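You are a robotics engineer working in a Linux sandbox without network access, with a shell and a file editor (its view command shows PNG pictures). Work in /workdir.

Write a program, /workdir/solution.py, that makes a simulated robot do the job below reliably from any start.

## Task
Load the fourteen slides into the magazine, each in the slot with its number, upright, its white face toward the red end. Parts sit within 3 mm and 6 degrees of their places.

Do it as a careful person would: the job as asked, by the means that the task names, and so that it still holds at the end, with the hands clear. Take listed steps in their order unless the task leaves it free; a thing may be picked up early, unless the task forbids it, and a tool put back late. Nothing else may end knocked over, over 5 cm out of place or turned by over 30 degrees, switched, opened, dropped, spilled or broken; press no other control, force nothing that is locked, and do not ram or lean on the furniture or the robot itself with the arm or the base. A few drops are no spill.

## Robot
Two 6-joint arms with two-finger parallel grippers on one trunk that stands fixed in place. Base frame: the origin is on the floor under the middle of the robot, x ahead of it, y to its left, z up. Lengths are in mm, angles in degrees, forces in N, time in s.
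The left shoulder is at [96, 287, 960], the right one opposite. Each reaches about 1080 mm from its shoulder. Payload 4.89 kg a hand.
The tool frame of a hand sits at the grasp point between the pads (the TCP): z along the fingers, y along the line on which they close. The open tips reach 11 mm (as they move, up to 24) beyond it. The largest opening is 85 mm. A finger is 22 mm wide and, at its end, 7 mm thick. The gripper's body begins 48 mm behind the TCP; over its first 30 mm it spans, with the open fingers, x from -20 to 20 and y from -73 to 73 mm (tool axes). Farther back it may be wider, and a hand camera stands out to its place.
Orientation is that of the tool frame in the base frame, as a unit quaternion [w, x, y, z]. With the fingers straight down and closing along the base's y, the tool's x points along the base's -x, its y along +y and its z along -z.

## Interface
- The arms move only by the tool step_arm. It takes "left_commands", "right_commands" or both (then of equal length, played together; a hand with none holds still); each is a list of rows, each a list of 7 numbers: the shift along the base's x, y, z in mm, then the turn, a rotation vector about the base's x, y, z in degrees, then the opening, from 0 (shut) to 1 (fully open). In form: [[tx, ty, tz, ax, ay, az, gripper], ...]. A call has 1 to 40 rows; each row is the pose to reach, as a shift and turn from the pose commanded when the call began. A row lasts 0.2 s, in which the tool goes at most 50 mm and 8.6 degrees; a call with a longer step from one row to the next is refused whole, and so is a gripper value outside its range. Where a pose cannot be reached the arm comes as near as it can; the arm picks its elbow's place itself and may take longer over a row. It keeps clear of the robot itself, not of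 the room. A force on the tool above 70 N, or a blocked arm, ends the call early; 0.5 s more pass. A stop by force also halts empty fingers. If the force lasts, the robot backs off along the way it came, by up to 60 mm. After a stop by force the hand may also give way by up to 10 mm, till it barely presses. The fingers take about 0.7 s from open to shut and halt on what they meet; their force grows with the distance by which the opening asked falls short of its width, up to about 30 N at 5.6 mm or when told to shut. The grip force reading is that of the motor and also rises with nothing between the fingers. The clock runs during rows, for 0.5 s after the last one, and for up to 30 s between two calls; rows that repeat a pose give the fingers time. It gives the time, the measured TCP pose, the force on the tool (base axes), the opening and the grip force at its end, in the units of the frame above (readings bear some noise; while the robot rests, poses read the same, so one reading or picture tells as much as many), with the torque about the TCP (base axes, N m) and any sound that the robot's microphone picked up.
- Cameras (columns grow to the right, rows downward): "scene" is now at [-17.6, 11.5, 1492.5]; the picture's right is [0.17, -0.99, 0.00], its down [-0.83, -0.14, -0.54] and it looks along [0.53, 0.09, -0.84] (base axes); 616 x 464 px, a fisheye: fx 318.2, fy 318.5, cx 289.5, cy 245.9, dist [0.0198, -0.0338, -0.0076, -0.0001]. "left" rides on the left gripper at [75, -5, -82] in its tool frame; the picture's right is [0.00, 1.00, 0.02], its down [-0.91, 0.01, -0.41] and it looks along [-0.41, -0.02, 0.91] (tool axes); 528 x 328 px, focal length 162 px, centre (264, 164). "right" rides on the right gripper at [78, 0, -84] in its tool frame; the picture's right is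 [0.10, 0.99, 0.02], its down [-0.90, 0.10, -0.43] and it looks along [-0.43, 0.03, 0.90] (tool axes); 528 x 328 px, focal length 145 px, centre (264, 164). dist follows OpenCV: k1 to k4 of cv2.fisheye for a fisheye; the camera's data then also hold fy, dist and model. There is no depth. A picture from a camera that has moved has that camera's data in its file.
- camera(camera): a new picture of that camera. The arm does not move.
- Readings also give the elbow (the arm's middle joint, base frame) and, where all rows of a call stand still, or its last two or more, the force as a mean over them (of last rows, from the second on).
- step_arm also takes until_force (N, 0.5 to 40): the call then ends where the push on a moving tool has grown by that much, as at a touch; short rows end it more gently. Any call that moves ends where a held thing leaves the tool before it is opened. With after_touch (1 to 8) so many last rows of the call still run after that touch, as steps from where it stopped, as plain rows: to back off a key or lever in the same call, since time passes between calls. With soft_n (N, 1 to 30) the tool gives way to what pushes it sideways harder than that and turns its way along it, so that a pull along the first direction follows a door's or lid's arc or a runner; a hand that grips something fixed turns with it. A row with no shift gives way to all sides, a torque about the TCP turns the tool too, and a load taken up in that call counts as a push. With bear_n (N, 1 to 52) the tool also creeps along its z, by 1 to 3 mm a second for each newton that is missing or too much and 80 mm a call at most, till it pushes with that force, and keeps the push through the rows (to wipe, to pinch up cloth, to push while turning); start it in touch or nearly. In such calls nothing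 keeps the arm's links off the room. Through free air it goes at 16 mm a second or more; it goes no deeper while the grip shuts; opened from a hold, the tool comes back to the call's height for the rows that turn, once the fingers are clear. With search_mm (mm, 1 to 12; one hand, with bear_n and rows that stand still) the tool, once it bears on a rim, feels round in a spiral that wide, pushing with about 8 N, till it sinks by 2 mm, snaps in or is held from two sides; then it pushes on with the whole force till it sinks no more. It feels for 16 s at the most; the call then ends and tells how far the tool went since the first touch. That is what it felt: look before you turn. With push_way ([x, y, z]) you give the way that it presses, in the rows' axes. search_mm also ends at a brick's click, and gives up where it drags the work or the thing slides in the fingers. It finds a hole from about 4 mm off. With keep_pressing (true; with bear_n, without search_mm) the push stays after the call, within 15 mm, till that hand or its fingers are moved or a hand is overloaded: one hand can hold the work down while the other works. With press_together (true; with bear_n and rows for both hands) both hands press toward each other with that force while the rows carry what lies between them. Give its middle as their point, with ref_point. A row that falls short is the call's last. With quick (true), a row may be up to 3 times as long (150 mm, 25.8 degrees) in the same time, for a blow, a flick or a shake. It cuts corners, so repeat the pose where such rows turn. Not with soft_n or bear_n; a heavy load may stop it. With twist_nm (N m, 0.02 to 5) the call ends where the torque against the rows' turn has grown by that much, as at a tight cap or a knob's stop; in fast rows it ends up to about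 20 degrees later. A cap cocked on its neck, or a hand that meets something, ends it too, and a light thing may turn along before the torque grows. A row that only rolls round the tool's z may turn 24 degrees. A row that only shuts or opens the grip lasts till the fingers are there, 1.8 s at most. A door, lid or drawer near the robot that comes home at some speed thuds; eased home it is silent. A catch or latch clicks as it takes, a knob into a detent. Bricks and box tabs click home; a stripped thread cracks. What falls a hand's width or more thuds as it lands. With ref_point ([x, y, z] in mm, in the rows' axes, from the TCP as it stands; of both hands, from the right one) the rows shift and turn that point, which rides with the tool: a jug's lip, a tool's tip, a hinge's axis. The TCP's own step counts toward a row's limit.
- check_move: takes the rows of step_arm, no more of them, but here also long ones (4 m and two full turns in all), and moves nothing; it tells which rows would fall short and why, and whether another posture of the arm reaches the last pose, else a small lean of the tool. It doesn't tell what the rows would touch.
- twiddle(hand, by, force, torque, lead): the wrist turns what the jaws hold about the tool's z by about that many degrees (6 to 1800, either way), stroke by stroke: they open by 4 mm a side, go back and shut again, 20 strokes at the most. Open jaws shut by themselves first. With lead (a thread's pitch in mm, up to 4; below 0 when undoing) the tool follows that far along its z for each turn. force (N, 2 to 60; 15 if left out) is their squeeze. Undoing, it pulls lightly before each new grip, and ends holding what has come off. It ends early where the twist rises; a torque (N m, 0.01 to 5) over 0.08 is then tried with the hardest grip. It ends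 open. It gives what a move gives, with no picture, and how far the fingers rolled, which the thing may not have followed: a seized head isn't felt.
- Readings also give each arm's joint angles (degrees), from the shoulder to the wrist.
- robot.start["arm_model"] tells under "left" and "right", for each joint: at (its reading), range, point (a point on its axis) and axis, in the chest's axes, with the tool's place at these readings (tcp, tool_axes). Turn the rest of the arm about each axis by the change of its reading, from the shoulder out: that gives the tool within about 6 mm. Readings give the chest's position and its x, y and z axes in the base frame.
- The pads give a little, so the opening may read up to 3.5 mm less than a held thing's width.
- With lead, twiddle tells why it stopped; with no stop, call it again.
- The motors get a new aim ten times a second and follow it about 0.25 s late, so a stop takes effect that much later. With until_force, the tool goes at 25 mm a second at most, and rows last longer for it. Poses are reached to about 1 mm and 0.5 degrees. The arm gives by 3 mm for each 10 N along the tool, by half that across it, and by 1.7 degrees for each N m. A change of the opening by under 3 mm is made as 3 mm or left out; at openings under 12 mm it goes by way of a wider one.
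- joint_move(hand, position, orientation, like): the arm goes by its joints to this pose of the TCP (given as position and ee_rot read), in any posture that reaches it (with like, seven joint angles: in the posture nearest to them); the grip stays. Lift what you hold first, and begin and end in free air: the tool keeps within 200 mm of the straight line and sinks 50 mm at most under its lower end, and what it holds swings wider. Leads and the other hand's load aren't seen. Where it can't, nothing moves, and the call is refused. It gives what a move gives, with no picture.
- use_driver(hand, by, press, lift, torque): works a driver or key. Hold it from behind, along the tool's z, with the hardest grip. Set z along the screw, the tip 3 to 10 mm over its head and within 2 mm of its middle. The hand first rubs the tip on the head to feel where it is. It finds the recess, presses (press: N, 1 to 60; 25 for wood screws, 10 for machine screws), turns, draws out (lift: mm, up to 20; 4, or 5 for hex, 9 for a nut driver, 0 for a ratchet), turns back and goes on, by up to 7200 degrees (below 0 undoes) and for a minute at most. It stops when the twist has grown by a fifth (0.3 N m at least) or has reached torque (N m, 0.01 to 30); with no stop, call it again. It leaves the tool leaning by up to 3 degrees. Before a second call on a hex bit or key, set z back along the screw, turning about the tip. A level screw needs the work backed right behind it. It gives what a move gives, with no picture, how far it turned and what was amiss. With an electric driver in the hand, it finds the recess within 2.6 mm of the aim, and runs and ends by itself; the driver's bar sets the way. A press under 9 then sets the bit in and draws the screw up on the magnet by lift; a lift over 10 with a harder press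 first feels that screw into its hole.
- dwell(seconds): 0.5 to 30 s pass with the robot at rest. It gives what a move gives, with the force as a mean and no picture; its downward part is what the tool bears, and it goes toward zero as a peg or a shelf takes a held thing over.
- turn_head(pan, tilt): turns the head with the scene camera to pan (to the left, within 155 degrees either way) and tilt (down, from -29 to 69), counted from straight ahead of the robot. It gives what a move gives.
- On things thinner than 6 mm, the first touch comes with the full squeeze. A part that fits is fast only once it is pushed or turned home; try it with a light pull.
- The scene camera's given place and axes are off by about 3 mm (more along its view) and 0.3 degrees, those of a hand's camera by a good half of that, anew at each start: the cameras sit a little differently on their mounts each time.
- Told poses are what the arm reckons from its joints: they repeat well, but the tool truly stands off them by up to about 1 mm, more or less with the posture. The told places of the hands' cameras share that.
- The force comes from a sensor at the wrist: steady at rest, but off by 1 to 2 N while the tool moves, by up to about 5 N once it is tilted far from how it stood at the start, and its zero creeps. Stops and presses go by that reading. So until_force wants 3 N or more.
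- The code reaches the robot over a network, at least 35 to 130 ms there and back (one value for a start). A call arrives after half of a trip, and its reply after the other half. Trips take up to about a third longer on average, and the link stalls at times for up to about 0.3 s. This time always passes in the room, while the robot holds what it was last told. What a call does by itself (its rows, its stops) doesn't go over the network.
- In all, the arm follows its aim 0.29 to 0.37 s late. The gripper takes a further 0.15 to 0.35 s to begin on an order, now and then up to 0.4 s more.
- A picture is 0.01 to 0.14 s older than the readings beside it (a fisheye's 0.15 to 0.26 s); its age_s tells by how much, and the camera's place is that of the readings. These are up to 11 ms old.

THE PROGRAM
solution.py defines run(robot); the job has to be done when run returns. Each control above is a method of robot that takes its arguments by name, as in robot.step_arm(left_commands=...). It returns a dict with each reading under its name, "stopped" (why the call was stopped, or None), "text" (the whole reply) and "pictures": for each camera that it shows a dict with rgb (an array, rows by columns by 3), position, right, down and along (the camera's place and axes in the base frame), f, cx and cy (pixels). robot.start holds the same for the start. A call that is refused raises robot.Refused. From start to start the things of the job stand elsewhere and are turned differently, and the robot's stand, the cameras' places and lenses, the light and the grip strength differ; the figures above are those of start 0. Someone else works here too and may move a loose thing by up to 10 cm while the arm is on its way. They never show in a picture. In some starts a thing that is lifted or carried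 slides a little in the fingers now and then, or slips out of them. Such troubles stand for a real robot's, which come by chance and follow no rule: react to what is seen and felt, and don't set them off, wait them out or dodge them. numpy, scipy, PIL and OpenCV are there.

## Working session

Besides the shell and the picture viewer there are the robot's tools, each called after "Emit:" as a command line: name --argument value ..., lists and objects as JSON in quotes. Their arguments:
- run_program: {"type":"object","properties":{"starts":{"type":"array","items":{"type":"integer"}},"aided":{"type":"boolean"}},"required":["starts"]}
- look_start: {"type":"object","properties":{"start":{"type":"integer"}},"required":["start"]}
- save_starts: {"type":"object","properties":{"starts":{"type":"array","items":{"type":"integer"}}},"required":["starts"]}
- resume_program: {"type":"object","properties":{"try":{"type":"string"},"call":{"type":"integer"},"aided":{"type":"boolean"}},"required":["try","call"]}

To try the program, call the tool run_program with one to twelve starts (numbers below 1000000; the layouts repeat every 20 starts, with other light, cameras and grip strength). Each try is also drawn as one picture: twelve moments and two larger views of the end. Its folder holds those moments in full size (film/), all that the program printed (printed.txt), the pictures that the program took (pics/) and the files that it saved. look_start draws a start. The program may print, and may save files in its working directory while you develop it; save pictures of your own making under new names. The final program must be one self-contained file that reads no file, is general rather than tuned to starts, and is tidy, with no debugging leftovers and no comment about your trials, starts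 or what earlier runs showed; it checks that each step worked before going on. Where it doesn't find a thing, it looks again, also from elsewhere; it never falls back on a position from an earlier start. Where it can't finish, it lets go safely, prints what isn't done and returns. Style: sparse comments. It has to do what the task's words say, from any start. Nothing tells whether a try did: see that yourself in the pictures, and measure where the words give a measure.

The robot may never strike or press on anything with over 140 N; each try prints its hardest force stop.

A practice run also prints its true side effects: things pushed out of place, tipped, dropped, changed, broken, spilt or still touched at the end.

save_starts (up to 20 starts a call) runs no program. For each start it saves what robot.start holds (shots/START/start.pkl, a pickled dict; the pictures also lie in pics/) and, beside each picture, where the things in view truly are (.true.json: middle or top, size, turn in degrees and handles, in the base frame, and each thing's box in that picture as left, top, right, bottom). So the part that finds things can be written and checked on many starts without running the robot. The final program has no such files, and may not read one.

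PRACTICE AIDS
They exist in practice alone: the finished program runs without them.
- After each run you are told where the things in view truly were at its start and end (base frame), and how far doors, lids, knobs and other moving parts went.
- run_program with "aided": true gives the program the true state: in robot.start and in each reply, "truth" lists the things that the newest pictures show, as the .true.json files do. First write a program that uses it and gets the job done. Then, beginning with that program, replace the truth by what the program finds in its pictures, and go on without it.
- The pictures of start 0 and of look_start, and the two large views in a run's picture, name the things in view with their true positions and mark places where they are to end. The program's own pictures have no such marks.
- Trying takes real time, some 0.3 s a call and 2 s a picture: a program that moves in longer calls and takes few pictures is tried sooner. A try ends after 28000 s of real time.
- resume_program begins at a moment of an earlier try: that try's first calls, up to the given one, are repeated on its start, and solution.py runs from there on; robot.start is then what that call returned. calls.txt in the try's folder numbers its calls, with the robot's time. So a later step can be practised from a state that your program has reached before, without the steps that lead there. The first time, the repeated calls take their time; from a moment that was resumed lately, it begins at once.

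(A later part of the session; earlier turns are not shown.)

```bash
cd /workdir && cat src/a_geom.py src/b_vision.py | head -c 29000
```

```text
"""Load fourteen numbered slides into their slots of the magazine.

Poses are 4x4 matrices in the base frame (mm, degrees). A box is the matrix that maps the cube [-1, 1]^3 onto it.
Slide frame: x out of the white face, y along its width, z from the top edge to the bottom edge.
Magazine and stand frames: on the table under the middle, z up, x away from the red end or up the steps.
Room frame: at the table's front right corner, z up, x along its right edge.
"""
from contextlib import contextmanager, suppress
from copy import copy
from functools import cached_property, partial
from itertools import product
from operator import itemgetter

import cv2
import numpy as np
from scipy.spatial.transform import Rotation

NUMBERS = range(1, 15)
SIDE, THICK = 50.0, 3.0
BAND = (1.5, 0.0, -18.5)
BAND_SPOTS = np.add(BAND, list(product([1], (-10, 0, 10), (-5, 0, 5))))
SLOT_PITCH, SLOT_FLOOR, WALL_TOP = 12.0, 11.0, 29.0
STEPS = np.array([0.0, 9.5, 22.0, 34.0])
CEILING, STANDOFF = 100.0, 100.0
IN_PLACE = 0.72
TABLE_RANGE = (690.0, 790.0)
# Ways to look at a place: swing round it, distance before it, height over it.
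STANCES = ((0, 165, 220), (15, 145, 175), (-20, 190, 210), (-10, 145, 175), (45, 165, 200), (-45, 165, 200))
# Offsets along and across the magazine at which a slot is felt for, in two goes.
PROBES = (((0, 0), (0, 0.7), (0, -0.7), (0, 1.3), (0, -1.3)), ((0, 0), (0, 2), (0, -2), (2.5, 0), (-2.5, 0)))
GAZES = ((5, 46), (-15, 40), (25, 40), (5, 58))
FULL_OPENING, WIDE, NARROW, SQUEEZE = 85.0, 62.0, 56.0, 42.0
DOWN = np.diag([-1.0, 1.0, -1.0, 1.0])
FLIP = np.diag([-1.0, -1.0, 1.0, 1.0])
SYMMETRIES = np.array([np.eye(4), FLIP, DOWN, FLIP @ DOWN])
NOTHING = np.empty((0, 4, 4))


class Trouble(Exception):
    """A step did not work out."""


# ---------------------------------------------------------------- geometry

def shift(x=0.0, y=0.0, z=0.0):
    T = np.eye(4)
    T[:3, 3] = x, y, z
    return T


def turn(axes, degrees):
    T = np.eye(4)
    T[:3, :3] = Rotation.from_euler(axes, degrees, degrees=True).as_matrix()
    return T


def nudge(step):
    """Poses from shifts and rotation vectors, shape (..., 6)."""
    step = np.asarray(step, float)
    flat = step.reshape(-1, 6)
    T = np.tile(np.eye(4), (len(flat), 1, 1))
    T[:, :3, :3] = Rotation.from_rotvec(flat[:, 3:], degrees=True).as_matrix()
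    T[:, :3, 3] = flat[:, :3]
    return T.reshape(step.shape[:-1] + (4, 4))


def difference(A, B):
    """Shift and rotation vector, in base axes, that lead from A to B."""
    spin = Rotation.from_matrix(B[:3, :3] @ A[:3, :3].T).as_rotvec(degrees=True)
    return np.r_[B[:3, 3] - A[:3, 3], spin]


def advance(T, step):
    return shift(*T[:3, 3]) @ nudge(step) @ shift(*-T[:3, 3]) @ T


def apply(T, points):
    return np.asarray(points, float) @ T[:3, :3].T + T[:3, 3]


def inv(T):
    return np.linalg.inv(T)


def length(v):
    return np.linalg.norm(v, axis=-1)


def unit(v):
    return v / np.maximum(length(v), 1e-9)[..., None]


def distance(A, B):
    return length((A - B)[..., :3, 3])


def within(pose, place, radius):
    return length(pose[:2, 3] - place[:2]) < radius


def bearing(v):
    return np.degrees(np.arctan2(v[1], v[0]))


def angle(u, v):
    return np.degrees(np.arccos(np.clip(unit(np.asarray(u, float)) @ unit(np.asarray(v, float)), -1, 1)))


def boxes(*limits):
    return np.array([shift(*np.mean(box, 1)) @ np.diag([*np.ptp(box, axis=1) / 2, 1]) for box in limits])


def joined(groups):
    return np.concatenate([NOTHING, *groups])


def lowest(solids):
    return solids[..., 2, 3] - abs(solids[..., 2, :3]).sum(-1)


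def gap(first, second):
    """A lower bound of the distance between two sets of boxes; negative where they overlap."""
    a, b = np.broadcast_arrays(first[:, None, :3, :3].swapaxes(-1, -2), second[None, :, :3, :3].swapaxes(-1, -2))
    crossed = np.cross(unit(a)[..., :, None, :], unit(b)[..., None, :, :]).reshape(a.shape[:2] + (9, 3))
    axes = unit(np.concatenate([a, b, crossed + 1e-6], 2))
    apart = abs(axes @ (first[:, None, :3, 3:] - second[None, :, :3, 3:]))[..., 0]
    extent = abs(axes @ np.concatenate([a, b], 2).swapaxes(-1, -2)).sum(-1)
    return (apart - extent).max(-1).min()


def first_hit(eye, rays, solids):
    """At which multiple of each ray it enters a box."""
    hits = np.full(len(rays), np.inf)
    for inverse in inv(solids):
        start, pace = apply(inverse, eye)[:, None], 1 / (inverse[:3, :3] @ rays.T + 1e-12)
        near, far = (-start * pace - abs(pace)).max(0), (-start * pace + abs(pace)).min(0)
        hits = np.where(far > np.maximum(near, 0), np.minimum(hits, near), hits)
    return hits


def tip_reach(opening):
    """How far the fingertips stand beyond the TCP; they swing on 57 mm links."""
    return np.sqrt(57.15 ** 2 - (opening / 2 - 4.9) ** 2) - 32.0


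def finger_boxes(opening):
    """Pads (2), finger backs (2), linkages (2) and palm in the tool frame."""
    y, tip = opening / 2, tip_reach(opening)
    parts = (11, y, y + 7, tip - 40, tip), (8, y + 7, y + 12, tip - 40, tip - 8), (20, y - 8, y + 32, -85, tip - 40)
    return boxes(*[[(-x, x), (s * inner, s * outer), z] for x, inner, outer, *z in parts for s in (-1, 1)],
                 [(-20, 20), (-45, 45), (-85, -48)])


def gripper_boxes(opening):
    """The fingers, then body, wrist and camera."""
    return joined([finger_boxes(opening), boxes([(-39, 39), (-45, 45), (-142, -78)],
                                                [(-45, 45), (-45, 45), (-295, -142)],
                                                [(39, 100), (-25, 25), (-118, -72)])])


TIP = tip_reach(SIDE)
PADS = finger_boxes(SIDE)[:2]
POST = boxes([(-1, 1), (-1, 1), (-CEILING, CEILING)])
SLIDE_BOX = boxes([(-THICK / 2, THICK / 2), (-SIDE / 2, SIDE / 2), (-SIDE / 2, SIDE / 2)])
WINDOW_BOX = boxes([(-2, 2), (-20, 20), (-14, 14)])
MAGAZINE_BOXES = boxes([(-96.5, 96.5), (-43.5, 43.5), (0, 7.8)],
                       [(-88, 88), (-28.8, 28.8), (0, 28.8)],
                       [(-85, 85), (-26, 26), (0, 32)],
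                       [(-94.7, -88.6), (-28.7, 28.7), (0, 32.4)])
MAGAZINE_CORE = boxes([(-94, 94), (-41, 41), (0, 6)],
                      *[[(x - 3, x + 3), (-28, 28), (0, 28)] for x in SLOT_PITCH * np.arange(-7, 8)])
MAGAZINE_SPACE = boxes([(-96.5, 96.5), (-43.5, 43.5), (WALL_TOP, CEILING)])
STAND_BOXES = boxes([(-85, 85), (-115, 115), (0, 9)],
                    *[[(x - 7, x + 7), (-115, 115), (9, top)] for x, top in ((-65, 20), (0, 32), (65, 44))])
STAND_CORE = boxes([(-83, 83), (-113, 113), (0, 7)],
                   *[[(x - 5, x + 5), (-113, 113), (0, top)] for x, top in ((0, 19), (65, 31))])
# Two walls and a shelf, by their lowest and highest corners.
ROOM = np.array([[(-900, 1230, 0), (900, 1500, 999)], [(720, -500, 0), (999, 1500, 999)],
                 [(-900, 1032, 610), (-217, 1500, 999)]])


def slot_pose(magazine, number):
    return magazine @ shift((number - 7.5) * SLOT_PITCH, 0, SLOT_FLOOR + SIDE / 2) @ DOWN



# ---------------------------------------------------------------- outlines

class Outline:
    """A thing's edges in short pieces, each with the normals of the two faces that meet there."""

    def __init__(self, solids, piece, edges):
        self.solids = solids
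        pieces = []
        for start, end, faces in edges:
            cuts = np.linspace(start, end, int(np.ceil(length(end - start) / piece)) + 1)
            pieces += [((a + b) / 2, (b - a) * 0.4, faces) for a, b in zip(cuts, cuts[1:])]
        self.middles, self.halves, self.faces = map(np.array, zip(*pieces))
        self.ways = np.eye(3)[abs(self.halves).argmax(1)]


def box_edges(*limits):
    """The edges of a box; each face's normal is as long as that face is wide."""
    edges, sizes = [], np.ptp(limits, axis=1)
    for along, i, j in product(range(3), (0, 1), (0, 1)):
        u, v = (along + 1) % 3, (along + 2) % 3
        ends, faces = np.zeros((2, 3)), np.zeros((2, 3))
        ends[:, along], ends[:, u], ends[:, v] = limits[along], limits[u][i], limits[v][j]
        faces[0, u], faces[1, v] = (2 * i - 1) * sizes[v], (2 * j - 1) * sizes[u]
        if sizes[along] > 10:
            edges.append((*ends, faces))
    return edges


def top_edges(sides, *limits):
    return [edge for edge in box_edges(*limits) if np.sign(edge[2].sum(0)).tolist() in [[*side, 1] for side in sides]]


def print_edges(normal, *limits):
    """The edges of a rectangle that is printed on a face."""
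    return [(a, b, [normal, normal]) for a, b, faces in box_edges(*limits) if faces.sum(0) @ normal > 0]


LINE = Outline(NOTHING, 6, [(np.array([0, -15, 0]), np.array([0, 15, 0]), [(12, 0, 0)] * 2)])
SLIDE = Outline(SLIDE_BOX @ np.diag([0.9, 0.99, 0.99, 1]), 13,
                box_edges((-1.5, 1.5), (-25, 25), (-25, 25))
                + print_edges((12, 0, 0), (1.5, 1.5), (-18, 18), (-12, 12))
                + print_edges((-12, 0, 0), (-1.5, -1.5), (-18, 18), (-12, 12)))
MAGAZINE = Outline(MAGAZINE_BOXES, 9,
                   top_edges([(-1, 0), (1, 0), (0, 1)], (-96.7, 96.7), (-43.7, 43.7), (0, 8))
                   + top_edges([(-1, 0), (1, 0)], (-94.9, -88.4), (-28.9, 28.9), (8, 32.6))
                   + top_edges([(0, -1), (0, 1)], (-88, 88), (-29, 29), (8, WALL_TOP))
                   + print_edges((0, 0, 10), (-84.4, 84.4), (-43.2, -30.3), (8.4, 8.4)))
STAND = Outline(STAND_BOXES @ np.diag([0.99, 0.99, 0.99, 1]), 25,
                [edge for box in STAND_BOXES
                 for edge in top_edges([(-1, 0), (1, 0), (0, -1), (0, 1)], *apply(box, [[-1] * 3, [1] * 3]).T)])


# ---------------------------------------------------------------- pictures

class View:
    """A picture with its camera."""

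    def __init__(self, picture, mount_error=np.eye(4)):
        self.rgb = picture["rgb"].astype(np.float32)
        self.size = np.array(self.rgb.shape[1::-1])
        told = shift(*picture["position"])
        told[:3, :3] = Rotation.from_matrix(np.transpose([picture[k] for k in ("right", "down", "along")])).as_matrix()
        self.pose = told @ mount_error
        self.focal = np.array([picture["f"], picture.get("fy", picture["f"])])
        self.centre = np.array([picture["cx"], picture["cy"]]) - 0.5
        self.fisheye = picture.get("dist")
        self.depth = np.pad(np.full(self.size[::-1] - 6, np.inf), 3, constant_values=-np.inf)

    @property
    def eye(self):
        return self.pose[:3, 3]

    def project(self, points):
        local = (points - self.eye) @ self.pose[:3, :3]
        flat = local[..., :2] / np.maximum(local[..., 2:], 1.0)
        if self.fisheye is not None:
            radius = length(flat)[..., None]
            flat = unit(flat) * np.arctan(radius) * np.polyval([*self.fisheye[::-1], 1], np.arctan(radius) ** 2)
        return self.centre + self.focal * flat

    def rays(self, pixels):
        flat = (pixels - self.centre) / self.focal
        return flat @ self.pose[:3, :2].T + self.pose[:3, 2]

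    def colours(self, pixels):
        grid = pixels.reshape(len(pixels), -1, 2).astype(np.float32)
        colours = cv2.remap(self.rgb, grid, None, cv2.INTER_CUBIC, borderMode=cv2.BORDER_REPLICATE)
        return colours.reshape(pixels.shape[:-1] + (3,))

    def relative_to(self, frame):
        view = copy(self)
        view.pose = inv(frame) @ self.pose
        return view

    def among(self, solids):
        """This view, knowing that these boxes hide what lies behind them."""
        view = copy(self)
        view.depth = self.depth.copy()
        for box in solids:
            corners = self.project(apply(box, list(product((-1, 1), repeat=3))))
            (left, top), (right, bottom) = np.clip([corners.min(0), corners.max(0) + 1], 0, self.size).astype(int)
            part = view.depth[top:bottom, left:right]
            rays = self.rays(np.mgrid[top:bottom, left:right][::-1].reshape(2, -1).T)
            np.minimum(part, first_hit(self.eye, rays, box[None]).reshape(part.shape), out=part)
        return view

    def beside(self, slides):
        """This view, blind where it shows the windows of these slides."""
        plain = self.among(joined(pose @ SLIDE_BOX for pose in slides))
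        view = plain.among(joined(pose @ WINDOW_BOX for pose in slides))
        view.depth[view.depth < plain.depth] = -np.inf
        return view

    def shows(self, points):
        cells = np.clip(self.project(points) + 0.5, 0, self.size - 1).astype(int)
        return (points - self.eye) @ self.pose[:3, 2] < self.depth[cells[..., 1], cells[..., 0]] + 1.5

    def dazzled(self, pose):
        """Whether a slide in this pose is too bright for its window to show."""
        spots = apply(pose, np.mgrid[:1, -20:21:8, -20:21:8].reshape(3, -1).T)
        return (self.colours(self.project(spots)).mean(-1) > 215).mean() > 0.6

    @cached_property
    def doubled(self):
        """The picture at twice its size, with its shadows lifted."""
        lifted = 16 * np.sqrt(cv2.GaussianBlur(self.rgb, (0, 0), 0.5))
        return np.float16(cv2.resize(lifted, None, fx=2, fy=2, interpolation=cv2.INTER_CUBIC))

    @cached_property
    def edge_distances(self):
        """For each of twelve directions, the distance to the nearest edge running that way, in tenths of a pixel."""
        mixed = self.doubled @ np.float32([[0.33, 0.35, 0.2], [0.33, -0.35, 0.2], [0.33, 0, -0.4]])
        across, down = (cv2.Sobel(mixed, cv2.CV_32F, *order) for order in ((1, 0), (0, 1)))
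        strongest = np.hypot(across, down).argmax(-1)[..., None]
        across, down = (np.take_along_axis(slope, strongest, -1)[..., 0] for slope in (across, down))
        floor = max(9.0, 3.2 * np.median(np.hypot(across, down)))
        edges = cv2.Canny(np.int16(8 * across), np.int16(8 * down), 6 * floor, 10 * floor, L2gradient=True) > 0
        way = np.arctan2(across, -down)
        maps = (cv2.distanceTransform(np.uint8(~edges | (abs(np.sin(way - k * np.pi / 12)) > 0.3)), cv2.DIST_L2, 3)
                for k in range(12))
        return np.array([np.uint8(np.minimum(distances, 50) * 5) for distances in maps])

    def agreement(self, outline, poses, tolerance):
        """For many poses: the outline's length that lies on edges, and its whole length, by the thing's axes."""
        axes = poses[:, :3, :3].swapaxes(1, 2)
        middles = outline.middles @ axes + poses[:, None, :3, 3]
        pixels = self.project(middles)
        runs = self.project(middles + outline.halves @ axes) - pixels
        toward = unit((axes @ (self.eye - poses[:, :3, 3])[..., None])[..., 0])
        facing = np.maximum(toward @ outline.faces[:, 0].T, toward @ outline.faces[:, 1].T) > 1.5
        shown = self.shows(middles)
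        weights = np.minimum(length(runs), 6) * facing * np.where(shown, 1, 0.3)
        cells = np.clip(2 * pixels + 1, 0, 2 * self.size - 1).astype(int)
        ways = np.round(np.arctan2(runs[..., 1], runs[..., 0]) * 12 / np.pi).astype(int) % 12
        misses = self.edge_distances[ways, cells[..., 1], cells[..., 0]] / (10 * tolerance)
        matched = np.where(shown, 1 / (1 + misses ** 4), 0.5)
        return np.array([weights * matched @ outline.ways, weights @ outline.ways])

    def sight(self, outline, pose, reach):
        """The outline's visible pieces; for each, the nearest edge point, its normal and whether there is one."""
        middles, halves = apply(pose, outline.middles), outline.halves @ pose[:3, :3].T
        toward = apply(inv(pose), self.eye) - outline.middles
        widths = (outline.faces @ toward[..., None])[..., 0] * self.focal[0] / length(toward)[:, None] ** 2
        first, last = self.project(middles - halves), self.project(middles + halves)
        seen = (widths.max(1) > 1) & self.shows(middles - halves) & self.shows(middles + halves)
        seen &= (length(last - first) > 2) & (first_hit(self.eye, middles - self.eye, pose @ outline.solids) > 1)
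        if not seen.any():
            return seen, np.empty((0, 2)), np.empty((0, 2)), np.empty(0, bool)
        normals = unit(last - first)[seen] @ [[0, 1], [-1, 0]]
        offsets = np.arange(-reach - 1, reach + 1.01, 0.25)
        lines = np.linspace(first[seen], last[seen], 8, axis=1)
        profiles = self.colours(lines[:, :, None] + normals[:, None, None] * offsets[:, None]).mean(1)
        slopes = length(profiles[:, 6:] - profiles[:, :-6]) / np.sqrt(profiles.mean((1, 2)) + 10)[:, None]
        before, peaks, after = slopes[:, :-2], slopes[:, 1:-1], slopes[:, 2:]
        places = offsets[4:-4] + 0.125 * (before - after) / np.minimum(before - 2 * peaks + after, -1e-6)
        merits = np.sqrt(peaks) * (peaks >= before) * (peaks > after) * (peaks > 0.7)
        best = (merits * np.exp(-(offsets[4:-4] / reach) ** 2)).argmax(1)
        found = self.project(middles[seen]) + normals * places[np.arange(len(best)), best, None]
        return seen, found, normals, merits.max(1) > 0


# ---------------------------------------------------------------- fitting

def balance(matched, shown):
    """The share of an outline that was found; edges along each axis have to agree."""
    shares = (matched + 0.5) / (shown + 2)
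    weights = np.sqrt(shown) + 1e-9
    return np.exp((weights * np.log(shares)).sum(-1) / weights.sum(-1))


def score(outline, views, poses, tolerance):
    parts = np.array_split(poses, 1 + len(poses) * len(outline.middles) // 30000)
    return np.concatenate([balance(*sum(view.agreement(outline, part, tolerance) for view in views)) for part in parts])


def polish(rate, pose, spread, tolerances=(3.0, 2.2, 1.6, 1.2, 1.0), count=150):
    """A narrowing random search round a pose."""
    random = np.random.default_rng(0)
    for k, tolerance in enumerate(tolerances):
        steps = random.normal(size=(count, 6)) * spread * 0.6 ** k
        steps[0] = 0
        scores = rate(advance(pose, steps), tolerance)
        pose = advance(pose, steps[scores.argmax()])
    return scores.max(), pose


def adjust(outline, views, sights, placings, state, reach):
    """A robust least-squares step. placings maps a state to the thing's pose as each view shows it."""
    def misses(values):
        return np.concatenate([((view.project(apply(pose, outline.middles[seen])) - found) * normals).sum(1)
                               for view, pose, (seen, found, normals, _) in zip(views, placings(values), sights)])

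    trust, first = np.concatenate([sight[3] for sight in sights]), misses(state)
    prior, change = np.eye(len(state)), np.zeros(len(state))
    slopes = np.array([(misses(state + 0.01 * step) - first) / 0.01 for step in prior])
    for scale in np.linspace(reach, reach / 3, 6):
        weighted = slopes * 3 * trust / (1 + ((first + change @ slopes) / scale) ** 2) ** 2
        change = -np.linalg.solve(weighted @ slopes.T + prior, weighted @ first + state)
    ways = np.concatenate([outline.ways[sight[0]] for sight in sights])
    return balance(trust / (1 + (misses(state + change) / 1.3) ** 4) @ ways, ways.sum(0)), state + change


def fit(outline, pose, views, slack):
    """Lays an outline on the edges near it. Gives the share of it that was found, and its pose."""
    state = np.zeros(6)
    for reach in (2.5, 1.75, 1.5):
        sights = [view.sight(outline, advance(pose, state * slack), reach) for view in views]
        share, state = adjust(outline, views, sights, lambda s: [advance(pose, s * slack)] * len(views), state, reach)
    return share, advance(pose, state * slack)


def track(outline, pose, views, slack):
    """Finds a thing that is off by about the slack, given for each of the six coordinates."""
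    rough = polish(partial(score, outline, views), pose, slack, count=400)[1]
    starts = [pose] + [rough @ shift(x) for x in (0, -3, 3, -6, 6)]
    return max((fit(outline, start, views, slack) for start in starts), key=itemgetter(0))


def track_magazine(pose, views):
    """Tracks the magazine; as its slots look alike, every shift along it is tried too."""
    share, pose = track(MAGAZINE, pose, views, (4, 4, 0, 0, 0, 1.5))
    shifted = np.array([pose @ shift(x) for x in range(-110, 111, 2)])
    likeliest = shifted[score(MAGAZINE, views, shifted, 1.5).argmax()]
    return max((share, pose), track(MAGAZINE, likeliest, views, (4, 4, 0, 0, 0, 1.5)), key=itemgetter(0))


def calibrate(magazine, views):
    """The magazine's pose and the camera's mounting error that explain all views together."""
    def unpack(values):
        return advance(magazine, values[:6] * (5, 5, 0.3, 0, 0, 3)), nudge(values[6:] * (2, 2, 3, 0.2, 0.2, 0.2))

    def placings(values):
        pose, mount = unpack(values)
        return [view.pose @ inv(view.pose @ mount) @ pose for view in views]

    poses = [track(MAGAZINE, magazine, [view], (4, 4, 2, 0, 0, 1))[1] for view in views]
    state = np.zeros(12)
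    for reach in (8.0, 2.0, 1.5, 1.5):
        sights = [view.sight(MAGAZINE, pose, min(reach, 2)) for view, pose in zip(views, poses)]
        share, state = adjust(MAGAZINE, views, sights, placings, state, reach)
        poses = placings(state)
    return share, *unpack(state)


# ---------------------------------------------------------------- finding

def best_apart(scores, poses, count, radius, degrees=180.0):
    """The best poses, leaving out those that are like a better one."""
    order, chosen = np.argsort(-scores), []
    while len(order) and len(chosen) < count:
        chosen.append(poses[order[0]])
        near = distance(poses[order], chosen[-1]) < radius
        alike = (poses[order, :3, :3] * chosen[-1][:3, :3]).sum(1).min(1) >= np.cos(np.radians(degrees)) - 1e-6
        order = order[~(near & alike)]
    return chosen


def redness(view, points):
    colours = view.colours(view.project(points)) / (np.median(view.rgb, axis=(0, 1)) + 1)
    return (colours[..., 0] - colours[..., 1:].max(-1)) / (colours[..., 0] + 0.5) * view.shows(points)


def table_grid(room, step):
    return apply(room, np.mgrid[0:720:step, -100:1250:step, :1].T[0])


def find_stands(view, room):
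    """Tries the stand's outline wherever the picture is full of edges."""
    grid = table_grid(room, 10)
    pixels = view.project(grid + (0, 0, 20))
    cells = np.clip(2 * pixels + 1, 0, 2 * view.size - 1).astype(int)
    busy = np.float32((view.edge_distances.min(0)[cells[..., 1], cells[..., 0]] < 25) & view.shows(grid))
    places = grid.reshape(-1, 3)[np.argsort(-cv2.blur(busy, (15, 15)).ravel())[:1500]]
    poses = nudge([(*place, 0, 0, yaw) for place in places for yaw in range(0, 360, 8)])
    rate = partial(score, STAND, [view])
    seeds = best_apart(rate(poses, 2.5), poses, 24, 30, 20)
    scores, poses = map(np.array, zip(*[polish(rate, seed, (6, 6, 0, 0, 0, 3)) for seed in seeds]))
    return best_apart(scores[scores > 0.55], poses[scores > 0.55], 2, 170)


def red_ended(view, room):
    """Poses of the magazine at every turn about the reddest spots."""
    turns = np.array([turn("z", yaw) @ shift(90, 0, -32) for yaw in range(0, 360, 3)])
    grid = table_grid(room @ shift(z=32), 3)
    red = cv2.blur(redness(view, grid), (3, 3)).ravel()
    reddest = np.argsort(-red)[:2000]
    spots = best_apart(red[reddest], nudge(np.pad(grid.reshape(-1, 3)[reddest], [(0, 0), (0, 3)])), 80, 5)
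    return joined(spot @ turns for spot in spots)


def displaced(pose):
    """The poses to which a thing may have been pushed."""
    return advance(pose, np.mgrid[-120:121:6, -120:121:6, :1, :1, :1, -32:33:4].reshape(6, -1).T)


def find_magazine(view, poses, stands):
    """Tries the magazine's outline in these poses. Gives its score and pose."""
    for stand in stands:
        poses = poses[(abs(apply(inv(stand), poses[:, :3, 3])[:, :2]) > (110, 140)).any(1)]
    rate = partial(score, MAGAZINE, [view])
    seeds = best_apart(rate(poses, 3.0), poses, 10, 8, 20)
    return max((polish(rate, seed, (5, 5, 0, 0, 0, 2)) for seed in seeds), key=itemgetter(0), default=(0.0, None))


def right_way_round(magazine, views):
    """The empty magazine's pose, turned so that it begins with the redder end."""
    spots = [(-91.5, y, 32) for y in range(-20, 21, 5)]
    return max(magazine @ SYMMETRIES[:2], key=lambda pose: np.mean([redness(v, apply(pose, spots)) for v in views]))


def find_room(view, table):
    """The room's frame, from the table's front and right edges."""
    def contrast(line, frame):
        points = apply(frame, line)
        light = np.log(view.colours(view.project(points)).mean(-1).clip(0) + 10)
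        return (np.diff(light)[:, 0].clip(-0.5, 0.5) * view.shows(points).all(1)).sum()

    front = max((turn("z", yaw / 2) @ shift(x, 0, table) for yaw in range(-50, 51) for x in range(120, 600, 3)),
                key=partial(contrast, np.mgrid[-3:4:6, -450:451:10, :1].T[0]))
    return max((front @ shift(y=-y) for y in range(100, 950, 2)),
               key=partial(contrast, np.mgrid[10:600:10, -3:4:6, :1].T[0].swapaxes(0, 1)))


def straight_edges(views, table, centre, radius):
    """Lines of about a slide's size that the views agree on, as poses with y along them, and their lengths."""
    heights = table + np.mgrid[2:92:2.5, -10:11:10].reshape(2, -1).T @ [[1, 1], [1, -1]]
    found = []
    for view in views:
        lines = cv2.createLineSegmentDetector().detect(np.uint8(view.doubled.mean(-1).clip(0, 255)))[0]
        rays = view.rays(np.reshape([] if lines is None else lines, (-1, 2, 2)) / 2 - 0.25)
        rays = rays[(rays[..., 2] < -0.2).all(1)]
        ends = view.eye + rays[:, None] * ((heights - view.eye[2]) / rays[:, None, :, 2])[..., None]
        middles, runs = ends.mean(2), ends[:, :, 1] - ends[:, :, 0]
        likely = (length(runs) > 27) & (length(runs) < 57) & (length(middles[..., :2] - centre[:2]) < radius)
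        likely &= (heights > table - 3).all(1)
        poses = np.tile(np.eye(4), likely.shape + (1, 1))
        level = unit(np.cross((0, 0, 1), runs))
        poses[..., :3, :] = np.stack([np.cross(unit(runs), level), unit(runs), level, middles], axis=-1)
        scores = np.zeros(likely.shape)
        scores[likely] = score(LINE, views, poses[likely], 1.3)
        scores -= 0.01 * np.minimum(abs(length(runs) - 48), abs(length(runs) - 35))
        for line, ranking in enumerate(np.argsort(-scores)[:, :3]):
            found += [(poses[line, k], length(runs[line, k])) for k in ranking if scores[line, k] > 0.45]
    return found


def likeness(views, poses, credit=0.0):
    """How far each pose shows a plain frame round a coloured window. What is hidden counts with the credit."""
    frame = [(y, z) for y in (-21.5, 21.5) for z in (-18, -8, 0, 8, 18)] + list(product((-12, 12), (-18.5, 18.5)))
    spots = np.array(frame + list(product((-13, 0, 13), (-8, 0, 8))))
    border, window = np.split(np.arange(len(spots)), [len(frame)])
    agreed = shown = 0.0
    for view in views:
        slant = (poses[:, :3, 0] * unit(view.eye - poses[:, :3, 3])).sum(1, keepdims=True)
        middles = poses[:, :3, 3] + poses[:, :3, 0] * np.sign(slant) * THICK / 2
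        points = middles[:, None] + spots @ poses[:, :3, 1:3].swapaxes(1, 2)
        cells = np.clip(2 * view.project(points) + 1, 0, 2 * view.size - 1).astype(int)
        colours = np.log(np.float32(view.doubled[cells[..., 1], cells[..., 0]]).clip(0) + 30)
        visible = view.shows(points)
        ranked = np.sort(np.where(visible[..., None], colours, 9)[:, border], axis=1)
        colours -= ranked[np.arange(len(poses)), visible[:, border].sum(1) // 2, None]
        light = colours.mean(2)
        tint = length(colours - light[..., None])
        alike = 1 / (1 + ((light / 0.06) ** 2 + (tint / 0.05) ** 2) ** 2)
        weights = visible * np.clip(4 * abs(slant) - 0.6, 0, 1)
        cues = (alike, border), (1 - alike, window), (tint / 0.04, window)
        agreed += np.array([(weights * cue)[:, part].mean(1) for cue, part in cues])
        shown += np.array([weights[:, part].mean(1) for _, part in cues])
    hidden = np.maximum(0.45 * len(views) - shown, 0)
    return np.minimum((agreed + credit * hidden) / (shown + hidden), 1).prod(0)


def slide_rating(views, poses, tolerance, credit=0.0):
    return score(SLIDE, views, poses, tolerance) * np.sqrt(likeness(views, poses, credit))


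def levelled(pose):
    """The pose turned so that the axis nearest to the vertical is vertical."""
    axis = pose[:3, abs(pose[2, :3]).argmax()]
    plumb = (0, 0, np.sign(axis[2]))
    return advance(pose, [0, 0, 0, *unit(np.cross(axis, plumb)) * angle(axis, plumb)])


def refine_slide(pose, views, credit=0.0, height=None):
    """The slide's rating and exact pose. One that seems about upright or flat is taken to be so."""
    rate = partial(slide_rating, views, credit=credit)
    pose, slack = (pose, (2, 2, 2)) if height is None else (shift(z=height - pose[2, 3]) @ pose, (2, 2, 0))
    results = [(1.0, fit(SLIDE, pose, views, (*slack, 4, 4, 4))[1])]
    if abs(pose[2, :3]).max() > 0.93:
        start = polish(rate, levelled(pose), (*slack, 0, 0, 3), (1.5, 1.2, 1.0), 80)[1]
        results.append((1.12, fit(SLIDE, start, views, (*slack, 0, 0, 3))[1]))
    return max(((bonus * rate(pose[None]
```

```bash
cd /workdir && cat src/a_geom.py src/b_vision.py | tail -c +29001
```

```text
, 1.0)[0], pose) for bonus, pose in results), key=itemgetter(0))


def find_slides(views, table, centre, radius, solids, proof_needed):
    """Slides in any pose near a place: each straight edge is tried as one of a slide's."""
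    rolls = np.array([turn("y", roll) for roll in range(0, 360, 15)])
    poses = []
    for edge, size in straight_edges(views, table, centre, radius):
        spare = (SIDE - size) / 2
        poses += [edge @ rolls @ shift(0, along, SIDE / 2) @ turn("x", quarter)
                  for along in ((0,) if spare < 3 else (-spare, spare)) for quarter in (0, 90)]
        if size < 40:
            poses.append(edge @ rolls @ shift(z=12))
    poses = joined(poses)
    poses = poses[lowest(poses @ SLIDE_BOX) > table - 6]
    for solid in solids:
        inner = np.array([(0, y, z, 1) for y in (-15, 0, 15) for z in (-11, 11)])
        poses = poses[(abs((inv(solid) @ poses @ inner.T)[:, :3]).max(1) > 1).all(1)]
    poses = joined(part[likeness(views, part) > 0.28] for part in np.array_split(poses, 1 + len(poses) // 2000))
    rate = partial(slide_rating, views)
    seeds = best_apart(rate(poses, 2.0), poses, 90, 12, 35)
    polished = [polish(rate, seed, (2, 2, 2, 4, 4, 4), (2.0, 1.5, 1.2, 1.0), 80) for seed in seeds]
    polished.sort(key=itemgetter(0), reverse=True)
    found = []
    for _, pose in sorted((refine_slide(pose, views) for _, pose in polished[:36]), key=itemgetter(0), reverse=True):
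        if any(distance(pose, other) < 8 or gap(pose @ SLIDE_BOX, other @ SLIDE_BOX) < -2 for other in found):
            continue
        if within(pose, centre, radius) and slide_rating(views, pose[None], 1.0)[0] > proof_needed(pose, found):
            found.append(pose)
            views = [view.beside([pose]) for view in views]
    return found


def find_cocked(views, seats):
    """Slides that stand on a corner in these slots, the clearest first."""
    x, y, lift, spin = np.mgrid[-1.5:2:1.5, -6:7:1.5, 0:5:1.5, 0:180:3].reshape(4, -1)
    rise = SIDE / 2 * (abs(np.sin(np.radians(spin))) + abs(np.cos(np.radians(spin))) - 1)
    cocked = nudge(np.transpose([x, y, -lift - rise, spin, 0 * x, 0 * x])[rise > 2])
    found = []
    for seat in seats:
        scores = score(SLIDE, views, seat @ cocked, 1.0)
        pose = seat @ cocked[scores.argmax()]
        if scores.max() > 0.68 and slide_rating(views, pose[None], 1.0, credit=0.8)[0] > 0.43:
            found.append((scores.max(), pose))
    return [pose for _, pose in sorted(found, key=itemgetter(0), reverse=True)]


def find_hold(hold, views):
    """The rating and pose of a held slide, which may have slid, swung or twisted between the pads."""
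    x, z, swing, twist = np.c_[np.mgrid[-6:7:2, -5:9, -60:61:2, :1].reshape(4, -1),
                               np.mgrid[-4:5:2, -4:5, -10:11:2, -15:16:3].reshape(4, -1)]
    twisted = advance(hold, np.outer(twist, [0, 0, 0, *unit(np.cross(hold[:3, 0], (0, 1, 0)))]))
    guesses = shift(z=TIP - 4) @ nudge(np.transpose([x, 0 * x, z, 0 * x, swing, 0 * x])) @ shift(z=4 - TIP) @ twisted
    guesses = joined([guesses, guesses @ turn("x", 90)])
    odds = np.exp(np.minimum(0.06 * z, -0.02 * z) - 0.06 * abs(x) - 0.05 * np.sqrt(abs(swing).clip(0, 9))
                  - 0.3 * (twist != 0))
    best = guesses[(slide_rating(views, guesses, 1.0) * np.r_[odds, 0.9 * odds]).argmax()]
    hold = fit(SLIDE, best, views, (0.6, 0.4, 0.7, 1.5, 1, 1.5))[1]
    return slide_rating(views, hold[None], 1.0)[0], hold


# ---------------------------------------------------------------- reading

# The digits 0 to 9 as bitmaps of 16 by 20 cells of half a millimetre.
FONT = (
    "03c00ff01ff83c383838383c381c781c781c781c781c781c781c381c383c38383c381ff00fe007c0",
    "01c007c00fc03fc031c001c001c001c001c001c001c001c001c001c001c001c001c03ffe3ffe3ffc",
    "07e01ff83ff83c3c781c101c001c003c007800f801f003e007800f001e003c003c007ffc7ffe7ffc",
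    "07c01ff03ff87878703800380038003800f003e003e000f80038003c001c703c783c3ff83ff00fc0",
    "007000f801f801f803f8073806380e380c381838383830387038fffefffe7ffe0038003800380030",
    "3ffc3ffc3ff838003800380078007bf07ff87ffc783c001c001e001e001e783c787c3ff83ff00fe0",
    "03e00ff00ff81c3c3c103800380038c03bf83ff83c3c381c381c381c381c381c1c3c1ff80ff003c0",
    "3ffe3ffe3ffe001e001c003c0038007000f000e001e001c003c003c0078007800780078007800700",
    "07e01ff81ffc3c3c381c381c381c3c381ff80ff01ff83c3c381c781e781e381e381c3e7c1ff807e0",
    "03c00ff01ff83c3c381c781c781e781e381e3c3e1ffe1ffe079c001c001c081c3c381ff81ff007c0",
)


def number_image(number):
    image = np.zeros((24, 44), np.float32)
    for k, digit in enumerate(str(number)):
        glyph = np.unpackbits(np.frombuffer(bytes.fromhex(FONT[int(digit)]), np.uint8)).reshape(20, 16)
        left = 14 + 16 * (k - (len(str(number)) - 1) / 2)
        image += cv2.warpAffine(np.float32(glyph), np.float32([[1, 0, left], [0, 1, 2]]), (44, 24))
    return image


def pattern(images):
    """Images as unit vectors, rid of the smooth shading along their rows."""
    shading = np.linalg.qr(np.vander(np.linspace(-1, 1, images.shape[-1]), 2))[0]
    return unit((images - images @ shading @ shading.T).reshape(-1, images.shape[-2] * images.shape[-1]))


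def read_band(view, pose):
    """How well each number correlates with the band above the slide's window."""
    z, y = np.mgrid[-28.25:-8.5:0.25, -12.25:12.5:0.25]
    pixels = view.project(apply(pose, np.dstack([0 * y + THICK / 2, -y, z])))
    band = -view.colours(pixels).mean(2)
    cuts = pattern(np.lib.stride_tricks.sliding_window_view(band, (47, 87))[..., ::2, ::2])
    cell = [2 * length(np.diff(pixels, axis=axis)).mean() for axis in (1, 0)]
    prints = np.array([cv2.GaussianBlur(number_image(number), (0, 0), blur / cell[0], sigmaY=blur / cell[1],
                                        borderType=cv2.BORDER_CONSTANT) ** glare
                       for blur, glare, number in product((0.5, 0.7, 0.95, 1.25), (1, 2), NUMBERS)])
    return (cuts @ pattern(prints).T).reshape(-1, len(NUMBERS)).max(0)


def facing(eye, pose):
    """The cosine of the angle at which the white face is seen."""
    return unit(eye - apply(pose, BAND)) @ pose[:3, 0]


class Slide:
    """A slide's pose, the views that it rests on, and the evidence for each number."""

    def __init__(self, pose, views):
        self.pose, self.views = pose, views
        self.evidence = np.zeros(len(NUMBERS))

    def read(self, view, pose):
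        """Takes in what the view shows of the number. Gives the pose, turned to agree with the print."""
        for turned in [pose] if self.evidence.any() else pose @ SYMMETRIES:
            if facing(view.eye, turned) > 0.4 and view.shows(apply(turned, BAND_SPOTS)).all():
                match = read_band(view, turned)
                if match.max() > 0.8:
                    self.evidence -= np.log(1 - match.clip(0) ** 2)
                    return turned
        return pose

    def number(self, seated):
        """The number, once it stands out from all others."""
        merits = self.evidence - 0.7 * np.isin(NUMBERS, list(seated))
        second, first = np.argsort(merits)[-2:]
        return NUMBERS[first] if self.evidence.any() and merits[first] - merits[second] > 0.5 else None
```

```bash
cd /workdir/dev && cat n.sh rp.py rp2.py t68.py; ./n.sh 034_start201 290 302; ./n.sh 034_start201 380 389
```

```text
#!/bin/sh
# n.sh RUN [a b] : condensed notes
sed 's/slide_rating //; s/stopped in row [0-9]* //; s/: the force on the tool changed by as.*//' /workdir/runs/$1/notes.txt | awk -v a=${2:-0} -v b=${3:-99999} '$1>=a && $1<=b' | cut -c1-170
from common import *
import functools
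@functools.lru_cache(1)
def log(run): return pickle.load(open(glob.glob(f'/workdir/runs/{run}/rec.pkl')[0],'rb'))
@functools.lru_cache(1)
def shots(run):
    out={}; rd=None
    for i,(n,k,r) in enumerate(log(run)):
        if 'left_position' in r: rd=r
        if n=='camera':
            p=dict(r['pictures'][k['camera']]); p.update(tag=k['tag'],cam=k['camera'],truth=r.get('truth') or [],read=rd,call=i,st=k['state']); out[i]=p
    return out
def vw(p): return View(p) if p['cam']=='scene' else mk(p,p['st']['err'][p['cam']=='right'])
def fixt(st): return joined([st['mag']@MAGAZINE_BOXES]+[slot_pose(st['mag'],n)@SLIDE_BOX for n in st['seated']]+[s@STAND_BOXES for s in st['stands']])
def items(p):
    st=p['st']; o=[(MAGAZINE,st['mag'],(0,255,255))]+[(STAND,s,(255,255,0)) for s in st['stands']]+[(SLIDE,s,(0,255,0)) for s in st['loose']]
    return o+[(SLIDE,tool(p,c)@h,(255,0,255)) for c,h in zip(('left','right'),st['held']) if h is not None]
def surveys(run):
    P=[p for p in shots(run).values() if p['tag'].endswith('survey')]; L=log(run)
    for i in range(len(P)-2):
        g=P[i:i+3]
        if g[2]['call']-g[0]['call']<=6 and g[2]['position'][2]-g[2]['st']['table']>240 and all(q['position'][2]-q['st']['table']<240 for q in g[:2]): yield g,L[min(g[2]['call']+1,len(L)-1)][1]['state']
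if __name__=='__main__':
    # rp.py run scale cols overlay calls...
    run,k,cols,ov=sys.argv[1],float(sys.argv[2]),int(sys.argv[3]),int(sys.argv[4]); ims=[]
    for c in sys.argv[5:]:
        p=shots(run)[min(shots(run),key=lambda i:abs(i-int(c)))]; im=draw(vw(p),items(p) if ov else [],k)
        if k>2: h,w=im.shape[:2]; im=im[h//4:h*3//4+h//8,w//4:w*3//4].copy()
        cv2.putText(im,'%d %s'%(p['call'],p['tag'][-28:]),(3,16),0,.55,(255,255,0),1); ims.append(im)
    grid(ims,cols,gamma=.7)
# rp2.py scale cols overlay run:call ...
from rp import *
k,cols,ov=float(sys.argv[1]),int(sys.argv[2]),int(sys.argv[3]); ims=[]
for a in sys.argv[4:]:
    run,cs=a.split(':')
    for c in cs.split(','):
        p=shots(run)[min(shots(run),key=lambda i:abs(i-int(c)))]; im=draw(vw(p),items(p) if ov else [],k)
        if k>=2: h,w=im.shape[:2]; im=im[h//8:h*3//4+h//8,w//4:w*3//4].copy()
        cv2.putText(im,'%s %d %s'%(run[9:],p['call'],p['tag'][-28:]),(3,16),0,.55,(255,255,0),1); ims.append(im)
grid(ims,cols,gamma=.65)
from rp import *
np.set_printoptions(precision=1)
for run in sys.argv[1:]:
    L=log(run); S=shots(run); out=[]; low=9
    for g,st in list(surveys(run))[:2]:
        V=[vw(p) for p in g]; b=Bench([]); b.magazine,b.stands,b.table=st['mag'],st['stands'],st['table']
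        for pose in st['loose'][len(g[0]['st']['loose']):]:
            views=list(V); err=None
            for i,p in S.items():
                if not p['tag'].endswith('sight_slide'): continue
                ch=[a for a,c in zip(p['st']['loose'],L[i+1][1]['state']['loose']) if a is not c and not np.allclose(a,c)]
                if not ch or distance(ch[0],pose)>15: continue
                hid=joined([fixt(p['st'])]+[a@SLIDE_BOX for a in p['st']['loose'] if a is not ch[0]]); v=vw(p).among(hid)
                q=refine_slide(pose,[v]+[o.among(hid) for o in views],.8,b.step_height(pose))[1]; r=slide_rating([v],q[None],2.,.8)[0]; low=min(low,r)
                if r>.3: pose=q; views.append(v)
                t=min((np.array(t['centre']) for t in p['truth'] if t['name']=='mounted slide'),key=lambda t:length(t-pose[:3,3])); err=np.r_[pose[:3,3]-t,angle(abs(pose[:3,2]),(0,0,1))]
                if L[i+1][1]['tag'].endswith('pick/feel'): break
            if err is not None: out.append(err)
    o=np.array(out); print(run,len(o),'xy',np.sort(length(o[:,:2]))[-3:],'z',abs(o[:,2]).max().round(1),'tilt',np.sort(o[:,3])[-3:],'low %.2f'%low,flush=True)
291 fit mag 0.91 [-0.1  0.6  0. ] 
295 fit mag 0.92 [-0.1 -0.2  0. ] 
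295 read_band 12 0.95 0.86 
295 load DONE 10 t=516 
297 sight 0.74 
297 read_band 5 0.60 0.60 
299 sight 0.81 
301 sight 0.27 
301 TROUBLE load a slide is not where it was seen
301 Setback: a slide is not where it was seen
382 fit mag 0.94 [ 0.4 -0.2 -0.1] 
382 read_band 7 0.98 0.89 
382 load DONE 13 t=659 
384 sight 0.80 
386 sight 0.78 
388 sight 0.22 
388 TROUBLE load a slide is not where it was seen
388 Setback: a slide is not where it was seen
```

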